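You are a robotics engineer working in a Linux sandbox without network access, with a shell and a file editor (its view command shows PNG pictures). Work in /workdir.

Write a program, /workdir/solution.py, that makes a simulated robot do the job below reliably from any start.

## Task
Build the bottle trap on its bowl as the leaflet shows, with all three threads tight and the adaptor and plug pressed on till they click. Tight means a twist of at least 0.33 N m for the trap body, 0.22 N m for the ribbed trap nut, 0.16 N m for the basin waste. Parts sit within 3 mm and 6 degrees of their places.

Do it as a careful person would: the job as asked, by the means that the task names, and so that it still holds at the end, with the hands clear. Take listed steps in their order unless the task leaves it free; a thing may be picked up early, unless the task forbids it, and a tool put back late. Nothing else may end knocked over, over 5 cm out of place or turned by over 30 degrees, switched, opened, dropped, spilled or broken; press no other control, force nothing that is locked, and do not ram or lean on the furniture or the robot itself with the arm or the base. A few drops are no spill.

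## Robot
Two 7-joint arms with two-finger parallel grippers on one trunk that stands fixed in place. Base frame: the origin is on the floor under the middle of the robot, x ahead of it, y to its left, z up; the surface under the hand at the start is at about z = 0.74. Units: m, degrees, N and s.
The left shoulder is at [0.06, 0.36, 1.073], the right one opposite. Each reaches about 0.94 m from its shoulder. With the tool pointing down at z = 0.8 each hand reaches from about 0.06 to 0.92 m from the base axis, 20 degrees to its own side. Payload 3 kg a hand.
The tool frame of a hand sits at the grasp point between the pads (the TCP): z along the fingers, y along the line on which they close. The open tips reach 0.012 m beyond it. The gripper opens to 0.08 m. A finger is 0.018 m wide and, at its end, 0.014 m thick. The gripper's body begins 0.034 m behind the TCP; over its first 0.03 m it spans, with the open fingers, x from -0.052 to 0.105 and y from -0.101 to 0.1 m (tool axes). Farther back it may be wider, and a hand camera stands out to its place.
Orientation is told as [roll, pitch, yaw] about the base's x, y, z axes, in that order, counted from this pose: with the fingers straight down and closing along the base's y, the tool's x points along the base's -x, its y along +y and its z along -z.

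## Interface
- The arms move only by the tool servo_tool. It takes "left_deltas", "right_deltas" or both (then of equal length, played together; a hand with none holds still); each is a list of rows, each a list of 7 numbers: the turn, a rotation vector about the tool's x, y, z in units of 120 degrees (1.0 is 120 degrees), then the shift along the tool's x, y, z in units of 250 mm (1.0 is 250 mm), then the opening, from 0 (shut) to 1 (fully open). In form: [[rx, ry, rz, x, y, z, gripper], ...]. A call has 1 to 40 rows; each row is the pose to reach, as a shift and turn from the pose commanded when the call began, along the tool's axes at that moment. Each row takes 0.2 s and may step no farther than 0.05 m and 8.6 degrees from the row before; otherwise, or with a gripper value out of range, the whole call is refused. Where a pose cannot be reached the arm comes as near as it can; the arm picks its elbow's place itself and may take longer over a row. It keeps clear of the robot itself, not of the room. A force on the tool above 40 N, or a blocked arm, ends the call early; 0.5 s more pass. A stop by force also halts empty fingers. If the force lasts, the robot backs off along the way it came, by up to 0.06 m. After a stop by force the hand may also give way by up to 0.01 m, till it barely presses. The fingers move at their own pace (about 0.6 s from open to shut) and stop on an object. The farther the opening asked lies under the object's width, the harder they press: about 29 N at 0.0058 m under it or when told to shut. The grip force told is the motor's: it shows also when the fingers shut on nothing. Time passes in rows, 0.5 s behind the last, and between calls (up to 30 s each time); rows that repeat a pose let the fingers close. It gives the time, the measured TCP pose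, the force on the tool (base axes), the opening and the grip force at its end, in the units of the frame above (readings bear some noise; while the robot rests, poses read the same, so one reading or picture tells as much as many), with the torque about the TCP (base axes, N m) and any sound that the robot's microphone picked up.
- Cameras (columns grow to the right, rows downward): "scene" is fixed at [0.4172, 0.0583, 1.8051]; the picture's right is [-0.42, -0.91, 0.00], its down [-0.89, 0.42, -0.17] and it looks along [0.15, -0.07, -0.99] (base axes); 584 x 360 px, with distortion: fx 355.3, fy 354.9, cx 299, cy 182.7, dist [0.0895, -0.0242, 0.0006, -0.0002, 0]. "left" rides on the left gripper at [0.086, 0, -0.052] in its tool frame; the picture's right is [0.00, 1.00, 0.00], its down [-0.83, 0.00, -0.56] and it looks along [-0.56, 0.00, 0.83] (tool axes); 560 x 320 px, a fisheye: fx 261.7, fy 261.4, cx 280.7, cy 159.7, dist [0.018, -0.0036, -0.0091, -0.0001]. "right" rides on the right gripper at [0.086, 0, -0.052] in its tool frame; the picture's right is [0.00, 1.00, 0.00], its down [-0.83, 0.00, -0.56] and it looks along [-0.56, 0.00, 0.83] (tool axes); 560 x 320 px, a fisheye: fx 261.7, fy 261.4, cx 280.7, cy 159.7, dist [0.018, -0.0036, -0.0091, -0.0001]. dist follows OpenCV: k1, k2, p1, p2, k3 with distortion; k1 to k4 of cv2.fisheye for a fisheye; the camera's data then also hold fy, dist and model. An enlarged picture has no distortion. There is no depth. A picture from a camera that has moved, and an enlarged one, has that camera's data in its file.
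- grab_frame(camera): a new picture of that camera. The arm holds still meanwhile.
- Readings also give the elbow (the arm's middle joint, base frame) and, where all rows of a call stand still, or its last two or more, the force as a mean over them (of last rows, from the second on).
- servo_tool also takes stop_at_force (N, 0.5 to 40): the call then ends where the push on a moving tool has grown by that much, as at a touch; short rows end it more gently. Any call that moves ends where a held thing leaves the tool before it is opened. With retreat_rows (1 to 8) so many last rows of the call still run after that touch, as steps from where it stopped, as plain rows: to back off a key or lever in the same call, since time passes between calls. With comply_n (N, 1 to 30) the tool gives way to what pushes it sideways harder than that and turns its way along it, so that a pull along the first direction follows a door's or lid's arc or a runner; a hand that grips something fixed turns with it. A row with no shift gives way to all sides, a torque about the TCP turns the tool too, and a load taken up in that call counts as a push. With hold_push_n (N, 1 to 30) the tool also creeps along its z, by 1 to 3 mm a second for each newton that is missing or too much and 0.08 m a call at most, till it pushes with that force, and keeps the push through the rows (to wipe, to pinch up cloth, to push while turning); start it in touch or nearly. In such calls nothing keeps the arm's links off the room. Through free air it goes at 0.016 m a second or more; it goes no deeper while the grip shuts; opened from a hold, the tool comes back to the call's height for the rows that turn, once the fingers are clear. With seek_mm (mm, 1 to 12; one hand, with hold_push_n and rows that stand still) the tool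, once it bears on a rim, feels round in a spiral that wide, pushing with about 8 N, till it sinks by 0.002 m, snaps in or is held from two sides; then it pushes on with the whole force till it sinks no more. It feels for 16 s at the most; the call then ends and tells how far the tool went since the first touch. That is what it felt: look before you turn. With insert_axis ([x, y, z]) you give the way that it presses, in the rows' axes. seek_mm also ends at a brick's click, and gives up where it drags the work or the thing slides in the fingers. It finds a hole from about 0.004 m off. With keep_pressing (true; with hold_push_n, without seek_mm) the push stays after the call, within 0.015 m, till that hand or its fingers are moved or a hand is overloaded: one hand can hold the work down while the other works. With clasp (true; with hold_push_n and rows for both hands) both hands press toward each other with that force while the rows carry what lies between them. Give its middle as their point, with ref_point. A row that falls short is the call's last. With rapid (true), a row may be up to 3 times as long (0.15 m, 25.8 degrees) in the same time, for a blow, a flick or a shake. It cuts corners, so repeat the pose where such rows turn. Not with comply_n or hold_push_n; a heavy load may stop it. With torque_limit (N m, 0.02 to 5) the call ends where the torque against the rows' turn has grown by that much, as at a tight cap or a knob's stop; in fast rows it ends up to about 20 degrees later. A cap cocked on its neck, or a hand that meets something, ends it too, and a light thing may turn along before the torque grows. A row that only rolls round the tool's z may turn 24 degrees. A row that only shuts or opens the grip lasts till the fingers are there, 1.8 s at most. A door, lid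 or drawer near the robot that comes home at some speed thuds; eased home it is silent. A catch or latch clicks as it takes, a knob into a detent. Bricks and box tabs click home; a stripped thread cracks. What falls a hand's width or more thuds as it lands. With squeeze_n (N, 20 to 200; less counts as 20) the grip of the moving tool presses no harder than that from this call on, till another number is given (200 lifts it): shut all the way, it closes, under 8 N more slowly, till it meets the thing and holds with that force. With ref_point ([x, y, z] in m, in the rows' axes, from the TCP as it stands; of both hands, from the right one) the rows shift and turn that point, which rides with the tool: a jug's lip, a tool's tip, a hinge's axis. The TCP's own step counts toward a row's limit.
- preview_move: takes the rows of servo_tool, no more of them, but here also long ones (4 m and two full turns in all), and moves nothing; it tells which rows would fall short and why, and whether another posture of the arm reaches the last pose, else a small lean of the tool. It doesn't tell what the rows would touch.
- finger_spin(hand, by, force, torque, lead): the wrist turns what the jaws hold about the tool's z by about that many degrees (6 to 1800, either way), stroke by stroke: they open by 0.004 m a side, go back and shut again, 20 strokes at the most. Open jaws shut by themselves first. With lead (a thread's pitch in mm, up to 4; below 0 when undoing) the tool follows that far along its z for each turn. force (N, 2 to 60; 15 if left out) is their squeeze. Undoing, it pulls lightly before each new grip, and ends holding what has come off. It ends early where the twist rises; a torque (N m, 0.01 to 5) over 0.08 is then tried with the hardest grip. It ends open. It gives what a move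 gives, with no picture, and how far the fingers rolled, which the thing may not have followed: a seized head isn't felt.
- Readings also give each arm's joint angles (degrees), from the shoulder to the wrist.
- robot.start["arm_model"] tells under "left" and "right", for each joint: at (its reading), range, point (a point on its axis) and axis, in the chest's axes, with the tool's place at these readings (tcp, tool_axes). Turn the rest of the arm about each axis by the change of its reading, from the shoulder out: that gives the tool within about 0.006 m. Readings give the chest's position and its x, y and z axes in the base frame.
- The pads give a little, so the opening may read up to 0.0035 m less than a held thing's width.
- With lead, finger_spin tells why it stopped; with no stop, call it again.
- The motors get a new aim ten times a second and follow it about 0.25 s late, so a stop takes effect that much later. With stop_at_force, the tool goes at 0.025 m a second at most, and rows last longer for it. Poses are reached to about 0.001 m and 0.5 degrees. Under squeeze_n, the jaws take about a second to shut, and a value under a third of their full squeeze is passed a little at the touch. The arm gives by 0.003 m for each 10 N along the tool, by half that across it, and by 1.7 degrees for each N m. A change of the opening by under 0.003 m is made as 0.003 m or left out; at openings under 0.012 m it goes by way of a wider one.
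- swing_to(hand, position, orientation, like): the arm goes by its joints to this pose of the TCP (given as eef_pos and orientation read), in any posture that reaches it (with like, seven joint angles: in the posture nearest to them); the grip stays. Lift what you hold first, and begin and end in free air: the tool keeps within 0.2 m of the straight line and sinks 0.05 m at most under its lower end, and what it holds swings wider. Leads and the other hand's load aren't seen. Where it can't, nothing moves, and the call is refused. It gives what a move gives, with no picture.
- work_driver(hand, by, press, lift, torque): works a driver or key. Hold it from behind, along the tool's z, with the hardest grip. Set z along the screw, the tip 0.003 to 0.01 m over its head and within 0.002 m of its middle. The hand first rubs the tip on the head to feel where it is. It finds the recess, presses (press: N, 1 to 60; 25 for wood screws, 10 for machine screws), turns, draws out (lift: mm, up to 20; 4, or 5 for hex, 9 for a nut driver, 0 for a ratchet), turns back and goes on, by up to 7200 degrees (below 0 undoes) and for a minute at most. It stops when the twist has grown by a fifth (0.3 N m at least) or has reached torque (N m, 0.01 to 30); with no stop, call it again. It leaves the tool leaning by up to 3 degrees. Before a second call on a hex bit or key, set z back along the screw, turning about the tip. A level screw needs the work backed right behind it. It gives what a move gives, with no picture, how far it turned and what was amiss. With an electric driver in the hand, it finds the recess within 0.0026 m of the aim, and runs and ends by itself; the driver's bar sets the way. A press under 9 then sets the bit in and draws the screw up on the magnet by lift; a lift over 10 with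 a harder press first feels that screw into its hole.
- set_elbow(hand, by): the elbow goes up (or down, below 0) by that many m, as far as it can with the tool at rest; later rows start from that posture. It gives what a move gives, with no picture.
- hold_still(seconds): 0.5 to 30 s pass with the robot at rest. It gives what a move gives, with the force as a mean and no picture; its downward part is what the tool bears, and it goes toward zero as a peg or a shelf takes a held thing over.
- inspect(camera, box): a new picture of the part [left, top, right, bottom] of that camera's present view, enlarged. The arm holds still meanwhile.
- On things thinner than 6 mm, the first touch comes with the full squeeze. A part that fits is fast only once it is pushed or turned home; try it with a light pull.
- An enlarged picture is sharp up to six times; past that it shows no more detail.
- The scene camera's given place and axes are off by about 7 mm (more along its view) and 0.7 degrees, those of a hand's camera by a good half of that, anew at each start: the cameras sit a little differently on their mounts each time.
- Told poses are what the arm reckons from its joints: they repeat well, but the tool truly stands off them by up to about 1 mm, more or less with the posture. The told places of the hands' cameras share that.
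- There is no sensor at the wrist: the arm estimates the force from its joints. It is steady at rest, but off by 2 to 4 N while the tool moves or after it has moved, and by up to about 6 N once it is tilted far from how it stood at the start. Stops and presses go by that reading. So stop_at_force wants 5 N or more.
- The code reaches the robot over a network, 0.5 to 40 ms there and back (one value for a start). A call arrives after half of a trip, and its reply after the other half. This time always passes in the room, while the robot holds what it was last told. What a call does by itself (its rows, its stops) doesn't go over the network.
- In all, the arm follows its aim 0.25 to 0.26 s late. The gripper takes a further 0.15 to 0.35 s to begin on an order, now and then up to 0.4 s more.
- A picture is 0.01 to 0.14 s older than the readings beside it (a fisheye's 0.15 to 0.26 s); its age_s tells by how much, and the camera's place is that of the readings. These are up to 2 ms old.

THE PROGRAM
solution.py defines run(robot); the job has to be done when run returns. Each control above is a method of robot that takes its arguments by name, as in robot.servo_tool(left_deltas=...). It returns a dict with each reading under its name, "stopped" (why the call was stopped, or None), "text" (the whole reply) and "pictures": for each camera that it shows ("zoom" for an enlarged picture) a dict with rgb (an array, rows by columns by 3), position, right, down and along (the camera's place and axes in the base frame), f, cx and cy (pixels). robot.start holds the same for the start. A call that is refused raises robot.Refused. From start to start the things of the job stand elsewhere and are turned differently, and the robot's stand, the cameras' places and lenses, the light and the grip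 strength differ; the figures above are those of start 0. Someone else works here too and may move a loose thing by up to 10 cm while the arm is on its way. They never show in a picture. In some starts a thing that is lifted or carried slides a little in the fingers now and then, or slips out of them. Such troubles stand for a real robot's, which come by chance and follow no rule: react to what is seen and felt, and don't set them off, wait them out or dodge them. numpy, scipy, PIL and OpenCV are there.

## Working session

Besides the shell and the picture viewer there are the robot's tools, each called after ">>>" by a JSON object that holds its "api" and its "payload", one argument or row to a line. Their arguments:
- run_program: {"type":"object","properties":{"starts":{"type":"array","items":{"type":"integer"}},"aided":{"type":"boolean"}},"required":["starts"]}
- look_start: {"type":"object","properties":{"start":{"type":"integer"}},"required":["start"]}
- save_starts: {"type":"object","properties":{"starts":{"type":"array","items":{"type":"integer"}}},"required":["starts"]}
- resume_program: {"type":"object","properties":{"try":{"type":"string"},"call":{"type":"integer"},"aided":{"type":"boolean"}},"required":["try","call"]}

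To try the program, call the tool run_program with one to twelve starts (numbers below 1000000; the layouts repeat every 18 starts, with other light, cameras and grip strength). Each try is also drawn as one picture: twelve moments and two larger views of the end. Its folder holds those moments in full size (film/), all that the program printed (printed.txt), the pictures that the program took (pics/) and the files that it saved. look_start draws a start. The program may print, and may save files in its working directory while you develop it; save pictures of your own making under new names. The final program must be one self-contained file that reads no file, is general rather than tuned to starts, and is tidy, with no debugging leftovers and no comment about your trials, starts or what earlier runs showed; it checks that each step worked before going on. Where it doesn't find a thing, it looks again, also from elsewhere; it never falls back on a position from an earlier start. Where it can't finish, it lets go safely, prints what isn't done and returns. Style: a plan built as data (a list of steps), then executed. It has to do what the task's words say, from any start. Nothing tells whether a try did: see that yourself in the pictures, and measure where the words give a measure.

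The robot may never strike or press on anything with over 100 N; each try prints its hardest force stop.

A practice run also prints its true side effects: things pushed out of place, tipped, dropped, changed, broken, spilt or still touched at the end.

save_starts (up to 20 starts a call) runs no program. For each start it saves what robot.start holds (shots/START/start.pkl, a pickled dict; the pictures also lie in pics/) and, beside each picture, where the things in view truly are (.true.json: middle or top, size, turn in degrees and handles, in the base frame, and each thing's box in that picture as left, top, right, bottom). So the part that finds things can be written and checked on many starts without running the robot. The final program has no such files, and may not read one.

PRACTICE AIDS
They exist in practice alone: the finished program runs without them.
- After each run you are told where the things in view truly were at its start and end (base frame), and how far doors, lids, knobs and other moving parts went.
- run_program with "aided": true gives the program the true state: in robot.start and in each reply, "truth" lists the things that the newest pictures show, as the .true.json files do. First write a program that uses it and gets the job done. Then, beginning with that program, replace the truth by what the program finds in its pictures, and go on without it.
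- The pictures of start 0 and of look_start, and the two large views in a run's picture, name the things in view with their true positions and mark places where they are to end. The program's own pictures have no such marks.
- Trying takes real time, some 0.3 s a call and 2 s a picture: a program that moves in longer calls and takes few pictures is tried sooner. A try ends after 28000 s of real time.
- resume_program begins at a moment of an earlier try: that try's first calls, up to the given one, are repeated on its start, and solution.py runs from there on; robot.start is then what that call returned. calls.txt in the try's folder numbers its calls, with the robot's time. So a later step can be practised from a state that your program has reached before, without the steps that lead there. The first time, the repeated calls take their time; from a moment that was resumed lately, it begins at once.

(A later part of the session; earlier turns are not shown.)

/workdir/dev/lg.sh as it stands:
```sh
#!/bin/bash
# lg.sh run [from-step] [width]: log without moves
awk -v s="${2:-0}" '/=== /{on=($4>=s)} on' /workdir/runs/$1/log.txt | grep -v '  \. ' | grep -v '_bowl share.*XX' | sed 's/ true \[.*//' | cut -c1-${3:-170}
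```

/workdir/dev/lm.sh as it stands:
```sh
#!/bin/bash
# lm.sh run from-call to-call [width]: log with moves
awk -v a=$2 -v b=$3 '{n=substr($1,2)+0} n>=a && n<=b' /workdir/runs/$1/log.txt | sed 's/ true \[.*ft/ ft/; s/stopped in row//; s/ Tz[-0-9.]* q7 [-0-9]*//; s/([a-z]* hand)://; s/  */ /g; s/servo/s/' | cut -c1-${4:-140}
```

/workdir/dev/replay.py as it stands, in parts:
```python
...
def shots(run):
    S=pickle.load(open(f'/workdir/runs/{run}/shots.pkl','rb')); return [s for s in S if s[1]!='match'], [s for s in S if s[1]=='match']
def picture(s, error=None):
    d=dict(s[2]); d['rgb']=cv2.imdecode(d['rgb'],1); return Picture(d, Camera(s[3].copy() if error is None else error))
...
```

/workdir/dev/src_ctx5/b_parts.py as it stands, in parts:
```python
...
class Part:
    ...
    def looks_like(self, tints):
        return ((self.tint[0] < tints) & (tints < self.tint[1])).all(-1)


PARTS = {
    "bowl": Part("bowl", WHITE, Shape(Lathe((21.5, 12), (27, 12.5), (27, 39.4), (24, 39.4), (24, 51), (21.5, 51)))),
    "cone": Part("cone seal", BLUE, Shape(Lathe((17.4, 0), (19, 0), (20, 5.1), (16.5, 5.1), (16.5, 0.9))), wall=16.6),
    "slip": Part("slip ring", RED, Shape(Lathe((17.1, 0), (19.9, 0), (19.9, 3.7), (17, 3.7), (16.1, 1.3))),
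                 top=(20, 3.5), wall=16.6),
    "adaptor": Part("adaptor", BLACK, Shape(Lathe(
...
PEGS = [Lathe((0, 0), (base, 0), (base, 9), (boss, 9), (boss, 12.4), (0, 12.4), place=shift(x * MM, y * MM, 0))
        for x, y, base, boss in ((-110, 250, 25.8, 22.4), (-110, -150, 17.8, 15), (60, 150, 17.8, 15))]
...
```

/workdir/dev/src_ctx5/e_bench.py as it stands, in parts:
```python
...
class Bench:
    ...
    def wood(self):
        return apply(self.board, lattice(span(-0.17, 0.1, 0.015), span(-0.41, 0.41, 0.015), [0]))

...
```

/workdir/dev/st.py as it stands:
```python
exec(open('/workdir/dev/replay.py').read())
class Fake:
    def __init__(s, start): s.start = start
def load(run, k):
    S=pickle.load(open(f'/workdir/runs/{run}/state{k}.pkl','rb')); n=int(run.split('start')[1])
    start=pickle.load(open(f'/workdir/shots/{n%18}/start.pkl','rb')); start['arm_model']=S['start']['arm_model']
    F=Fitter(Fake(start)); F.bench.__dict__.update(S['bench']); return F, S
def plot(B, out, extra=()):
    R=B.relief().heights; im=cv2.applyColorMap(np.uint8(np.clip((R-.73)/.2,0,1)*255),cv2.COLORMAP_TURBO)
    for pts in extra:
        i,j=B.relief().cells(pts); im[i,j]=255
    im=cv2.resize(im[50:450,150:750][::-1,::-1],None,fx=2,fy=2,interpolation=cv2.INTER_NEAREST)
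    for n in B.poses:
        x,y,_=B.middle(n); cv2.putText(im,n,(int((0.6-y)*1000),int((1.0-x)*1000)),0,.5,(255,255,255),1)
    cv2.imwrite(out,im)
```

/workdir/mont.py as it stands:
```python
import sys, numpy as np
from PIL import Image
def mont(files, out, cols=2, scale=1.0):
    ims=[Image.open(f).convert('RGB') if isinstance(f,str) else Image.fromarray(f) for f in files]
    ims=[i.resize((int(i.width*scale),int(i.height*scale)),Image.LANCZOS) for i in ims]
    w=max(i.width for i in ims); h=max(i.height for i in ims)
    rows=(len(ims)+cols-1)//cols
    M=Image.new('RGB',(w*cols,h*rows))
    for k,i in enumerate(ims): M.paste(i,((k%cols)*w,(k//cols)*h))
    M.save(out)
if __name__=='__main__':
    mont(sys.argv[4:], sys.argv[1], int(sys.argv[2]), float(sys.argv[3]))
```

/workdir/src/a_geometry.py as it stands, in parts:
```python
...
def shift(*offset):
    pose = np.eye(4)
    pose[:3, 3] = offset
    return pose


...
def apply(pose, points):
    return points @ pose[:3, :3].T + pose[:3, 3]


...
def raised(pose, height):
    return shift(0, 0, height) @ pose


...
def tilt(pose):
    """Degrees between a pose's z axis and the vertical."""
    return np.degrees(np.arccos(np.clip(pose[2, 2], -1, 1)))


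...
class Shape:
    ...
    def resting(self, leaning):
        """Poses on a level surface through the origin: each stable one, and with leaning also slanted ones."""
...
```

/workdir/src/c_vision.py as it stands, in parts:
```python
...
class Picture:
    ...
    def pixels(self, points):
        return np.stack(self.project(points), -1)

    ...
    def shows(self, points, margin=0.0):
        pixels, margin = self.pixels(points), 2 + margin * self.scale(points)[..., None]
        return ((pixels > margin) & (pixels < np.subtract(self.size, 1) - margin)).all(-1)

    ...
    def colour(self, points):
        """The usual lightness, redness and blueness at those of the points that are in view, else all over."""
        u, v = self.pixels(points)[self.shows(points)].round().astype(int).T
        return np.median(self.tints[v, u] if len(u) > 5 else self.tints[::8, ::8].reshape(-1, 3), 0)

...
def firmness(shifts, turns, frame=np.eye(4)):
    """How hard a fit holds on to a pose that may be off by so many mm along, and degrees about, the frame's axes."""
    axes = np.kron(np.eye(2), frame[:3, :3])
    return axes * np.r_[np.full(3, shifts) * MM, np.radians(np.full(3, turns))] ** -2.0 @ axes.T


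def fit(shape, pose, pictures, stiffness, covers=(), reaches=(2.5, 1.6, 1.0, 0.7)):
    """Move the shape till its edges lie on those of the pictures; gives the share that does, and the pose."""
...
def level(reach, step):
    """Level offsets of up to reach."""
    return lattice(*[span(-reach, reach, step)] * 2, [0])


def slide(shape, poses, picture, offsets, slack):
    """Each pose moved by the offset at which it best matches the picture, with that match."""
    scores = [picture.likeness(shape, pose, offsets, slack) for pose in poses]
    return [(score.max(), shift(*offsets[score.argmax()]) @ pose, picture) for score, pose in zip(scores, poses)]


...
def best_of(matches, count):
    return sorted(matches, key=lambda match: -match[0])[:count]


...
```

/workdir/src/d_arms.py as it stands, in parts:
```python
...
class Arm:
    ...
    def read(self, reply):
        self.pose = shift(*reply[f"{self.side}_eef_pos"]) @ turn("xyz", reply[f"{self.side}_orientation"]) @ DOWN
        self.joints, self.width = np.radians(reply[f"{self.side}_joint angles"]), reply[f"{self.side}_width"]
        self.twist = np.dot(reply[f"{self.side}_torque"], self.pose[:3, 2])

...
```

View /workdir/view/a.png

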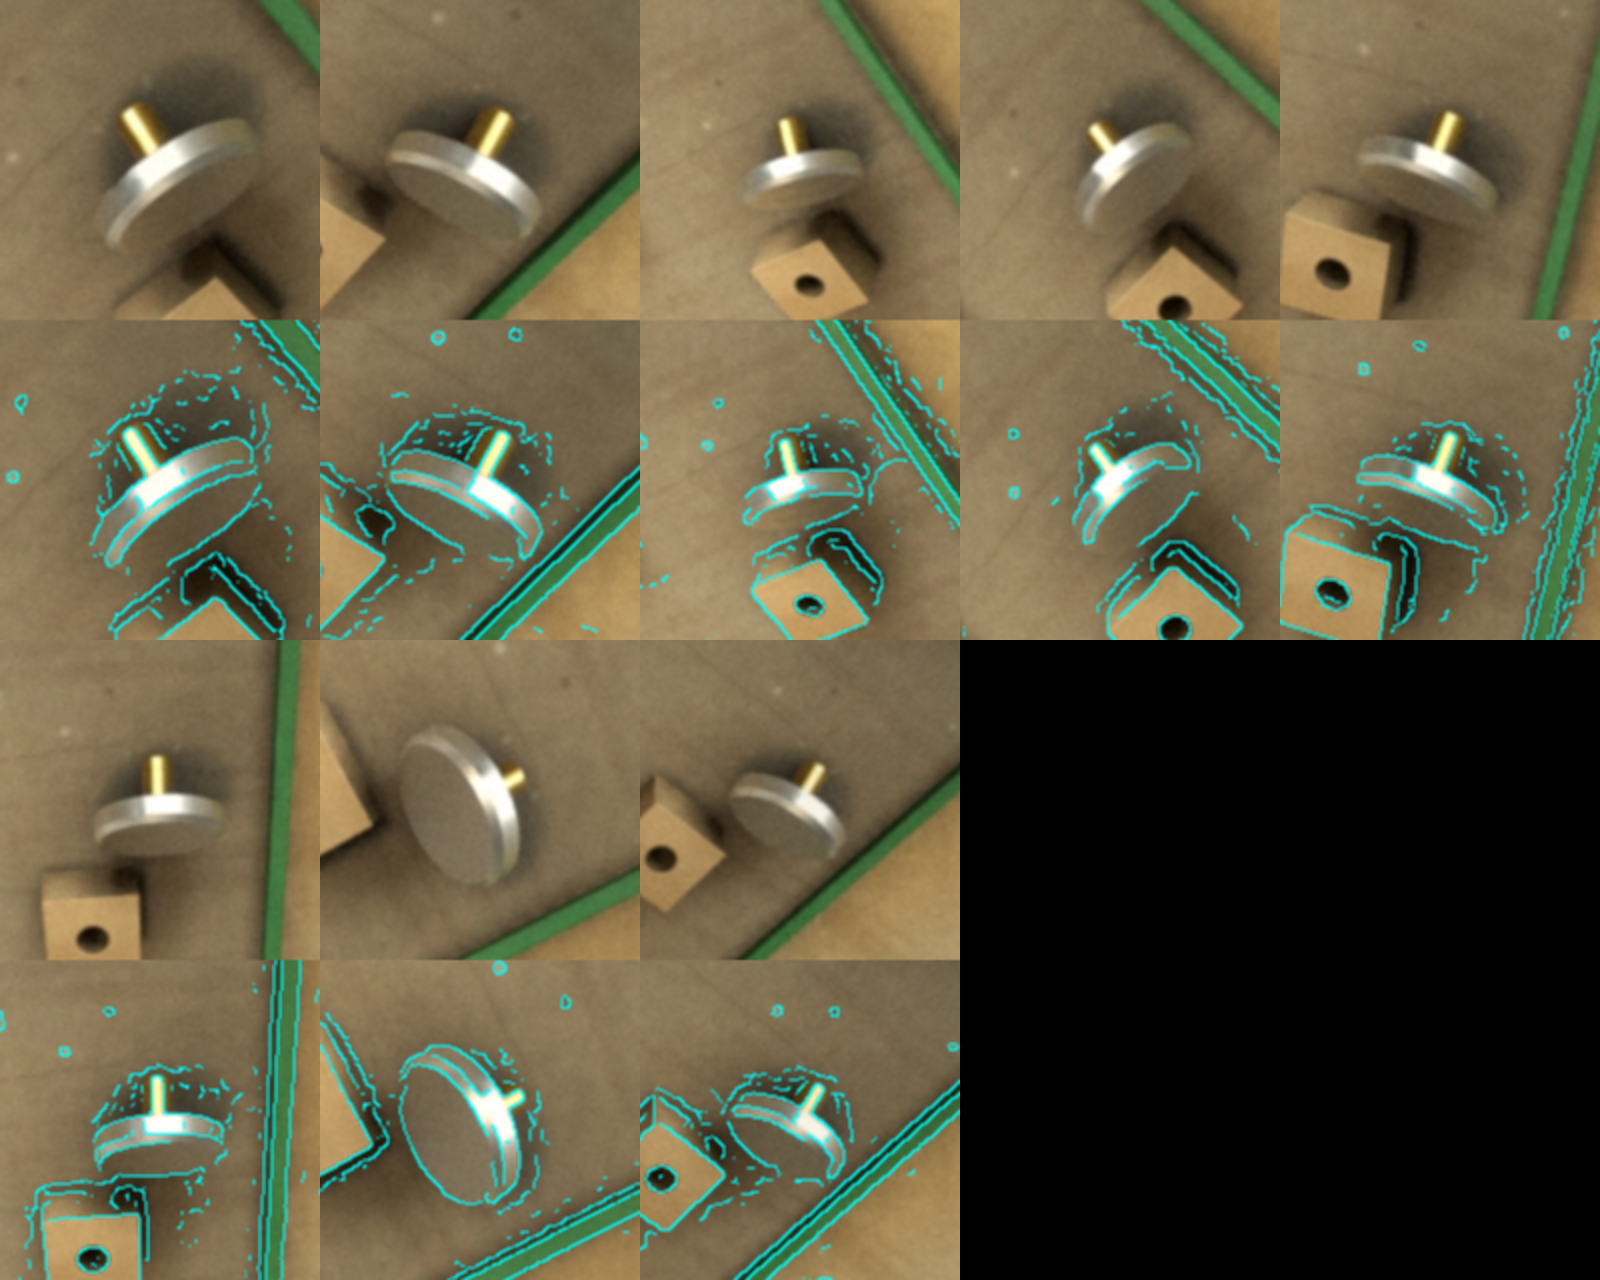

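```bash
cd /workdir && cat > dev/r10.py <<'E'
exec(open('/workdir/dev/st.py').read())
F,S=load('035_start204',15); B=F.bench; part=PARTS['plug']; shape=part.shape
P,M=shots('035_start204'); c=np.array([.497,.375,.767]); pics=[picture(s) for s in P if 391<s[0]<437]; pics=[p for p in pics if p.shows(c,.02)]
st=[p for p in shape.resting([]) if 40<tilt(p)<60]
best=best_of(slide(shape,[shift(*c[:2],.752)@s for s in st],pics[0],level(.02,.002),.002),1)[0]; print(best[0])
sh,pose=fit(shape,best[1],pics,firmness(5,10),reaches=(4,3,2,1.5)); print(sh,tilt(pose),apply(pose,shape.middle)*1e3)
peg=raised(B.board@PEGS[0].place,-.021)
def frac(p,pose):
    u,v=p.pixels(apply(pose,shape.skin))[p.shows(apply(pose,shape.skin))].round().astype(int).T
    t=p.tints[v,u]-p.colour(B.wood()); return part.looks_like(t).mean().round(2) if len(u) else None
np.set_printoptions(precision=2)
for p in pics: print(round(fit(shape,pose,[p],firmness((1,1,.3),1),reaches=(2,1.2,1.0))[0],2), p.colour(apply(pose,shape.skin))-p.colour(B.wood()), frac(p,pose),'peg',frac(p,peg))
E
python3 dev/r10.py
```

```text
0.5266106442577031
0.4449438202247191 48.6864526401204 [496.6 373.9 766. ]
0.56 [-0.3  -0.02  0.03] 0.38 peg 0.0
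0.6 [-0.22 -0.04  0.04] 0.42 peg 0.0
0.37 [-0.16 -0.01  0.01] 0.36 peg 0.0
0.38 [-0.28 -0.02  0.06] 0.56 peg 0.0
0.42 [-0.2  -0.02  0.01] 0.36 peg None
0.49 [-0.26 -0.02  0.04] 0.45 peg 0.0
0.57 [-0.09 -0.03  0.07] 0.65 peg None
0.48 [-0.24 -0.04  0.05] 0.46 peg 0.0
```

```bash
cd /workdir && dev/lm.sh 035_start210 59 92 170; python3 mont.py view/a.png 3 0.8 runs/035_start210/ov028_seal.jpg runs/035_start210/ov029_seal.jpg runs/035_start210/ov030_seal.jpg; grep -h 'MISHAP' runs/035_*/log.txt | sed 's/.*MISHAP//' | sort | uniq -c; for r in runs/035_*; do echo $r $(grep -c 'slipped' $r/log.txt) $(grep -c 'hunt' $r/log.txt) $(tail -1 $r/log.txt); done
```

```text
[59 139s] ov028_seal share 0.88 moved [-0.6 -0.2 -2.2] err [ 1.1 -0.2 1.1] tilt 12/13 ft [0.754, 0.771]
[60 141s] . l s2 [569.2 269.2 847.8] [ 0.1 0. 15. ] w13.6 g0 F[1. 1.4 0.8] 
[61 142s] . l s2 [568.7 268.6 822. ] [ 0.1 0. 15. ] w13.6 g0 F[-0.7 1.3 -1.4] 
[62 146s] . l s19 [568.9 268.4 777.3] [ 0. 0. 15.] w13.6 g0 F[ 0.8 0.3 -0.3] 
[63 149s] . l s3 [568.9 268.4 777.2] [ 0. 0. 15.] w3.7 g20 F[ 0.9 0.2 -0.2] 
[64 150s] . l s4 [569.3 268.3 807.3] [ 0. -0.2 15. ] w0.0 g25 F[-0.6 0.8 -0.9] 4 the held thing left the tool; the commanded pose is now the measured one
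[64 150s] MISHAP the bowl seal slipped out of the fingers
[64 150s] === 1 put the bowl seal onto the bowl (try 1) real 342s cpu 33s
[65 154s] . l s16 [540. 292.5 996.6] [ 0. 0.3 -52.6] w0.0 g26 F[ 0.8 2.4 -1.9] 
[67 158s] . l s19 [523.6 218.8 996.1] [-0.1 0. 27.3] w0.0 g26 F[0.5 1.5 0.2] 
[68 158s] hunt seal x1 0.56 0s err [-1.1 2.5 -1.4] tilt 1/16 ft [0.75, 0.774] [np.float64(0.0)]
[68 158s] choose seal ('left', 0, -24.5, [-0.87, 0.5, 0.0])
[69 162s] . l s9 [596. 235.1 839.7] [ 0.1 0.1 59.9] w0.0 g25 F[ 0.5 -0.1 0. ] 
[70 164s] . l s2 [596. 235.1 839.6] [ 0.1 0.1 59.9] w66.0 g0 F[0.4 0.1 0.1] 
[71 164s] ov029_seal share 0.69 moved [ 1.8 0.6 -1.2] err [ 0.8 3. -1. ] tilt 7/16 ft [0.75, 0.774]
[72 166s] . l s2 [596. 235.1 839.6] [ 0.1 0.1 59.9] w14.3 g0 F[ 0.8 -0.1 0.1] 
[73 167s] . l s2 [597.9 235.8 811.6] [ 0. 0.1 60.3] w14.3 g0 F[-0.2 0.7 -0.8] 
[74 170s] . l s19 [598.3 235.9 777. ] [ 0. 0.1 60.3] w14.3 g0 F[ 0.6 0.6 -0.4] 14 TOUCH
[75 172s] . l s8 [598.5 236. 777. ] [ 0. 0.1 60.4] w14.3 g0 F[0. 1.3 0.1] 4 TOUCH
[76 173s] . l s5 [597.8 235.5 827.3] [ 0. 0.1 60.4] w14.3 g0 F[-0.9 1.3 0.1] 
[76 173s] MISHAP the fingers met something on their way to the bowl seal
[76 173s] === 1 put the bowl seal onto the bowl (try 2) real 386s cpu 36s
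[77 178s] . l s24 [540.3 294.5 996.3] [ -0.1 -0.1 -52.3] w14.3 g0 F[ 0.5 0.3 -1.5] 
[79 183s] . l s19 [524.8 220.5 996.3] [ 0. -0.1 27.9] w14.3 g0 F[-0.3 1.8 -0.9] 
[80 183s] hunt seal x1 0.63 0s err [-1.9 2.7 -1.6] tilt 5/16 ft [0.75, 0.774] [np.float64(0.0)]
[80 183s] choose seal ('left', 0, 24.5, [-0.5, 0.87, 0.0])
[81 187s] . l s9 [561.7 269. 839.8] [ 0. 0.1 29.9] w14.3 g0 F[ 0.3 0.7 -1.5] 
[82 189s] . l s2 [561.7 268.9 839.9] [ 0. 0.1 29.9] w66.3 g0 F[ 0.3 0.6 -1.2] 
[83 189s] ov030_seal share 0.61 moved [ 0.2 0.6 -0.3] err [-1.8 3.3 -0. ] tilt 8/16 ft [0.75, 0.774]
[84 191s] . l s2 [561.7 268.9 839.9] [ 0. 0.1 29.9] w13.9 g0 F[ 0.3 0.6 -1.5] 
[85 192s] . l s2 [560.9 268.9 814.6] [ 0. 0.1 29.9] w13.9 g0 F[ 0.3 1.1 -0.4] 
[86 196s] . l s19 [561.9 268.9 777. ] [ 0. 0.1 29.9] w13.9 g0 F[-0.2 -0.6 -0.7] 17 TOUCH
[87 196s] . l s1 [561.5 269.1 777. ] [-0.1 0. 29.9] w13.9 g1 F[ 1.6 -1.5 0.5] 
[88 198s] . l s3 [561.1 269.2 777.1] [-0.1 -0.1 29.9] w3.7 g20 F[ 1.2 -0.3 3.2] 
[89 200s] . l s4 [561.4 269.2 805.7] [-0.1 -0.1 29.9] w3.7 g20 F[ 0.1 -0.6 -1.8] 
[90 204s] . l s14 [685.1 23.6 859.8] [ 0.9 7.4 -0.1] w3.7 g20 F[ 1. -0.2 0.6] 
[91 204s] ov031_seal share 0.76 moved [ 0.7 -1.6 5.4] err [ 1.6 -1.4 0.7] tilt 2/2 ft [0.845, 0.852]
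[91 204s] ov032_bowl share 0.74 moved [ 0.9 -0.3 0.1] err [ 2. -1. -0.4] tilt 0/0 ft [0.752, 0.804]
[92 206s] . l s4 [685.1 24.9 824.6] [1.7 5.8 0. ] w3.7 g21 F[-1.9 0.3 -1. ] 
      1  the basin waste slipped out of the fingers
      1  the bowl seal slipped out of the fingers
      1  the cone seal slipped out of the fingers
      1  the fingers met something on their way to the bowl seal
      2  the inlet pipe slipped out of the fingers
      4  the plug is not in sight
      2  the plug slipped out of the fingers
      1  the slip ring slipped out of the fingers
      6  the trap nut caught on its way down
      6  there is no way to take the trap body
     12  there is no way to take the trap nut
runs/035_start198 0 10 [332 912s] END real 2401s cpu 83s
runs/035_start199 1 12 [434 1165s] END real 3120s cpu 99s
runs/035_start201 0 11 [118 327s] END real 670s cpu 64s
runs/035_start202 0 11 [192 514s] END real 1021s cpu 72s
runs/035_start203 0 10 [181 491s] END real 1054s cpu 62s
runs/035_start204 3 46 [574 1621s] END real 3524s cpu 232s
runs/035_start205 0 11 [376 1044s] END real 2706s cpu 101s
runs/035_start207 0 10 [343 990s] END real 2442s cpu 81s
runs/035_start208 0 10 [355 997s] END real 2616s cpu 88s
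runs/035_start209 1 11 [343 942s] END real 2234s cpu 85s
runs/035_start210 3 14 [280 646s] END real 1444s cpu 72s
runs/035_start211 0 10 [351 1064s] END real 2593s cpu 86s
```

View /workdir/view/a.png

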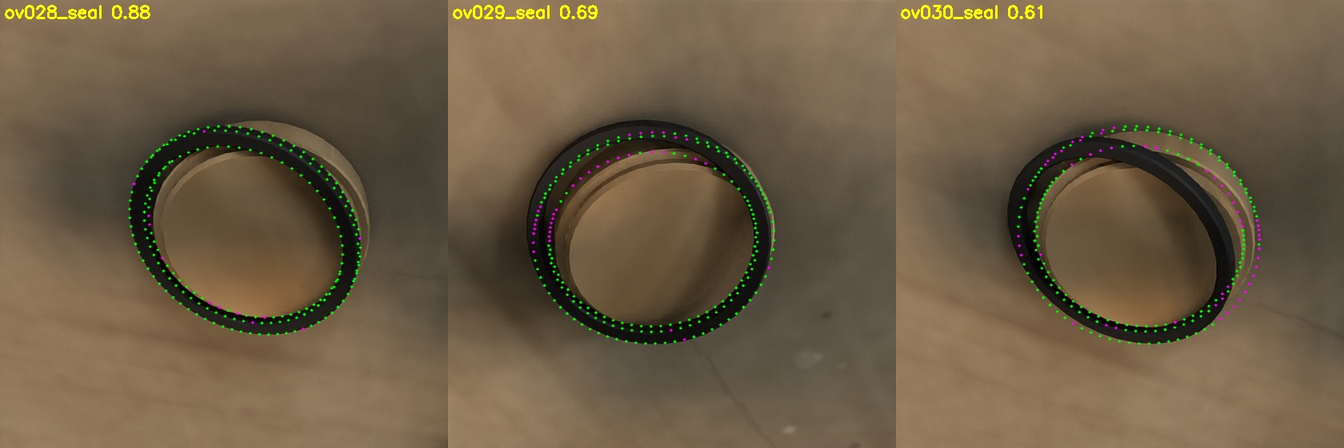

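```bash
cd /workdir && for r in runs/035_*; do n=$(grep -m1 'stops so far' $r/log.txt | sed 's/^\[\([0-9]*\).*/\1/'); if [ -n "$n" ]; then echo $r; dev/lm.sh $(basename $r) $((n-3)) $((n+1)) 260; fi; done; for r in 201 202 205 209; do grep -B3 -A3 'hunt' runs/035_start$r/log.txt | grep -v '  \. ' | sed 's/ true.*//' | tail -8 | cut -c1-150; echo; done
```

```text
runs/035_start210
[173 454s] . l s2 [ 566. -136.6 814.8] [-0.1 -0.1 30. ] w14.3 g0 F[-0.8 1.3 -0.7] 
[174 458s] . l s19 [ 566.4 -136.9 777.2] [-0.1 -0.1 29.9] w14.3 g0 F[-0.6 0. -0.3] 17 TOUCH
[175 459s] . l s1 [ 566.3 -136.8 777.2] [-0.1 -0.1 29.9] w14.6 g0 F[-2.7 -2. 2.7] 
[176 460s] . l s3 [ 566. -136.2 777.3] [-0.2 0. 29.9] w6.8 g1 F[-0.1 1.8 -1.6] stops so far: 1, the hardest at 40 N | 1 the force on the tool passed its limit at 40 N (the readings are from after the stop); the commanded pose is now the measured one
[177 461s] . l s4 [ 566.3 -136.5 806.9] [-0.2 -0.1 29.9] w0.0 g0 F[-0.4 -0.9 -0.5] stops so far: 1, the hardest at 40 N
[177 461s] MISHAP the cone seal slipped out of the fingers
[177 461s] === 7 put the cone seal onto the inlet pipe (try 1) real 1014s cpu 58s
[43 94s] hunt dip x1 0.20 0s err [-309.  -149.2   -0.7] tilt 3/180
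[43 94s] hunt waste x1 0.71 0s err [ 0.3 -0.   1.3] tilt 0/0
[43 94s] hunt nut x1 0.74 0s err [ 0.2 -0.4  0.2] tilt 1/0
[43 94s] hunt plug x1 0.50 0s err [-0.9 -0.6  0.9] tilt 3/0
[46 123s] ov025_plug share 0.91 moved [1.5 1.3 0.8] err [0.7 0.7 0.6] tilt 0/0
[46 123s] hunt dip x98 0.47 19s err [-0.4  0.1  1. ] tilt 178/180
[48 148s] ov026_dip share 0.87 moved [-0.3  1.1  1.1] err [-0.5  1.1  0.8] tilt 180/180
[48 148s] === 1 put the bowl seal onto the bowl (try 0) real 331s cpu 47s

[46 119s] ov025_body share 0.69 moved [0.9 0.4 1.2] err [-0.6 -1.1  0.6] tilt 91/92
[46 119s] hunt dip x1 0.70 0s err [-0.5 -0.2  0.9] tilt 1/0
[46 119s] hunt waste x1 0.71 0s err [ 0.9 -0.8  0.1] tilt 0/0
[46 119s] hunt nut x1 0.19 0s err [-104.7   24.3    5.5] tilt 3/21
[46 119s] hunt plug x1 0.62 0s err [ 0.8 -0.4 -0.7] tilt 0/0
[46 119s] hunt nut x74 0.65 11s err [-0.6 -2.4  0.8] tilt 20/21
[48 135s] ov026_nut share 0.80 moved [-0.2  1.1  0.3] err [-0.6 -1.4  1. ] tilt 22/21
[48 135s] === 1 put the bowl seal onto the bowl (try 0) real 282s cpu 38s

[45 107s] hunt waste x1 0.69 0s err [-3.1  0.7  0.8] tilt 1/0
[45 107s] hunt nut x1 0.32 0s err [-5.4  8.  15.4] tilt 10/28
[48 119s] ov026_nut share 0.35 moved [  4.1  -8.3 -14.6] err [-2.   0.   0.8] tilt 10/28
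[48 119s] hunt plug x1 0.51 0s err [-3.6  0.1  0.9] tilt 4/0
[50 124s] ov027_plug share 0.94 moved [ 3.5 -0.5  0.1] err [ 0.  -0.4 -0.1] tilt 1/0
[50 124s] hunt nut x74 0.62 13s err [-2.  -0.8 -5.4] tilt 28/28
[52 141s] ov028_nut share 0.77 moved [2.3 1.4 3.4] err [ 0.3  0.6 -2. ] tilt 27/28
[52 141s] === 1 put the bowl seal onto the bowl (try 0) real 312s cpu 43s

[49 122s] hunt nut x1 0.68 0s err [-0.8 -1.6  1.8] tilt 0/0
[49 122s] hunt plug x1 0.61 1s err [ 0.1 -1.1  1. ] tilt 0/0
[49 122s] === 1 put the bowl seal onto the bowl (try 0) real 242s cpu 29s
[49 122s] choose seal ('right', 0, -24.5, [0.5, 0.87, 0.0])
--
[312 873s] === 15 put the plug onto the basin waste (try 1) real 2112s cpu 80s
[316 880s] hunt plug x1 0.64 0s err [-0.8 -1.5 -0.1] tilt 1/0
[316 880s] choose plug ('left', -15, 0, [0.0, 1.0, 0.0])
```

```bash
cd /workdir && dev/lg.sh 035_start199 9 | head -32;  python3 mont.py view/a.png 3 0.8 runs/035_start199/ov06[3-6]*.jpg runs/035_start199/ov06[89]*.jpg
```

```text
[208 541s] === 9 put the trap nut onto the inlet pipe (try 0) real 1086s cpu 63s
[208 541s] choose nut ('left', -15, 0, [-0.26, 0.97, 0.0])
[211 546s] ov063_nut share 0.87 moved [ 1.5 -0.7  1.3] err [ 0.5 -0.4  0.6] tilt 0/0
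[217 558s] ov064_nut share 0.57 moved [0.5 0.  2.9] err [-1.8 -1.1  2.1] tilt 1/1
[217 558s] ov065_nut share 0.24 moved [0.1 0.1 0.4] err [-2.1 -0.9 -0.5] tilt 0/1
[217 558s] ov066_pipe share 0.61 moved [0.6 0.2 2.4] err [ 2. -0. -0.] tilt 0/0
[229 577s] MISHAP the trap nut caught on its way down
[229 577s] === 9 put the trap nut onto the inlet pipe (try 1) real 1210s cpu 65s
[231 579s] ov067_nut share 0.57 moved [ 2.6  0.  -1. ] err [ 1.8 -0.7  1.2] tilt 1/1
[231 579s] ov068_nut share 0.46 moved [-0.  -0.1 -0.2] err [-0.7 -0.9  2. ] tilt 1/1
[231 579s] ov069_pipe share 0.41 moved [4.3 1.4 2.3] err [ 5.3  1.5 -0.1] tilt 0/4
[243 597s] MISHAP the trap nut caught on its way down
[243 597s] === 9 put the trap nut onto the inlet pipe (try 2) real 1314s cpu 67s
[245 599s] ov070_nut share 0.54 moved [-0.9 -0.4  0.1] err [ 1.3 -0.8  1.2] tilt 3/3
[245 599s] ov071_nut share 0.43 moved [-0.1 -0.2 -0.1] err [ 1.9 -0.8  1. ] tilt 1/3
[245 599s] ov072_pipe share 0.46 moved [-1.  -0.2  2.4] err [ 4.6  1.3 -0. ] tilt 0/4
[257 617s] MISHAP the trap nut caught on its way down
[257 617s] === 9 put the trap nut onto the inlet pipe (try 3) real 1415s cpu 68s
[259 624s] ov073_nut share 0.62 moved [0.5 1.1 0.3] err [-0.   0.3  1.4] tilt 2/3
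[259 624s] ov074_nut share 0.64 moved [0.1 0.2 0.1] err [-0.4 -0.6  1.2] tilt 2/3
[259 624s] ov075_pipe share 0.42 moved [-2.8 -1.1  2.3] err [ 3.   0.2 -0.1] tilt 0/4
[265 636s] ov076_nut share 0.60 moved [-2.5 -1.4 -1.3] err [ 0.6 -1.4 -2. ] tilt 1/0
[265 636s] done: err [ 0.6 -1.4 -2. ] tilt 0/0
[265 636s] === 10 screw the trap nut tight (try 0) real 1475s cpu 70s
[269 650s] ov077_nut share 0.61 moved [-0.8  1.3 -0.3] err [ 0.3 -0.6 -2.3] tilt 4/0
[277 737s] ov078_nut share 0.74 moved [-0.2  0.2 -6.9] err [ 0.9 -0.2 -3.3] tilt 5/0
[297 763s] done: err [ 0.9 -0.2 -3.3] tilt 0/0
[297 763s] === 11 put the adaptor onto the inlet pipe (try 0) real 1795s cpu 72s
[297 763s] choose adaptor ('left', 0, 0, [-0.26, 0.97, 0.0])
[300 776s] ov079_adaptor share 0.78 moved [ 2.  -1.   0.2] err [ 0.8 -0.7 -0.3] tilt 1/0
[306 789s] ov080_adaptor share 0.56 moved [ 0.6 -0.5  1.1] err [ 1.  -0.4  0.4] tilt 1/0
[306 789s] ov081_adaptor share 0.54 moved [ 0.7 -0.3  0.7] err [ 1.2 -0.3 -0. ] tilt 1/0
```

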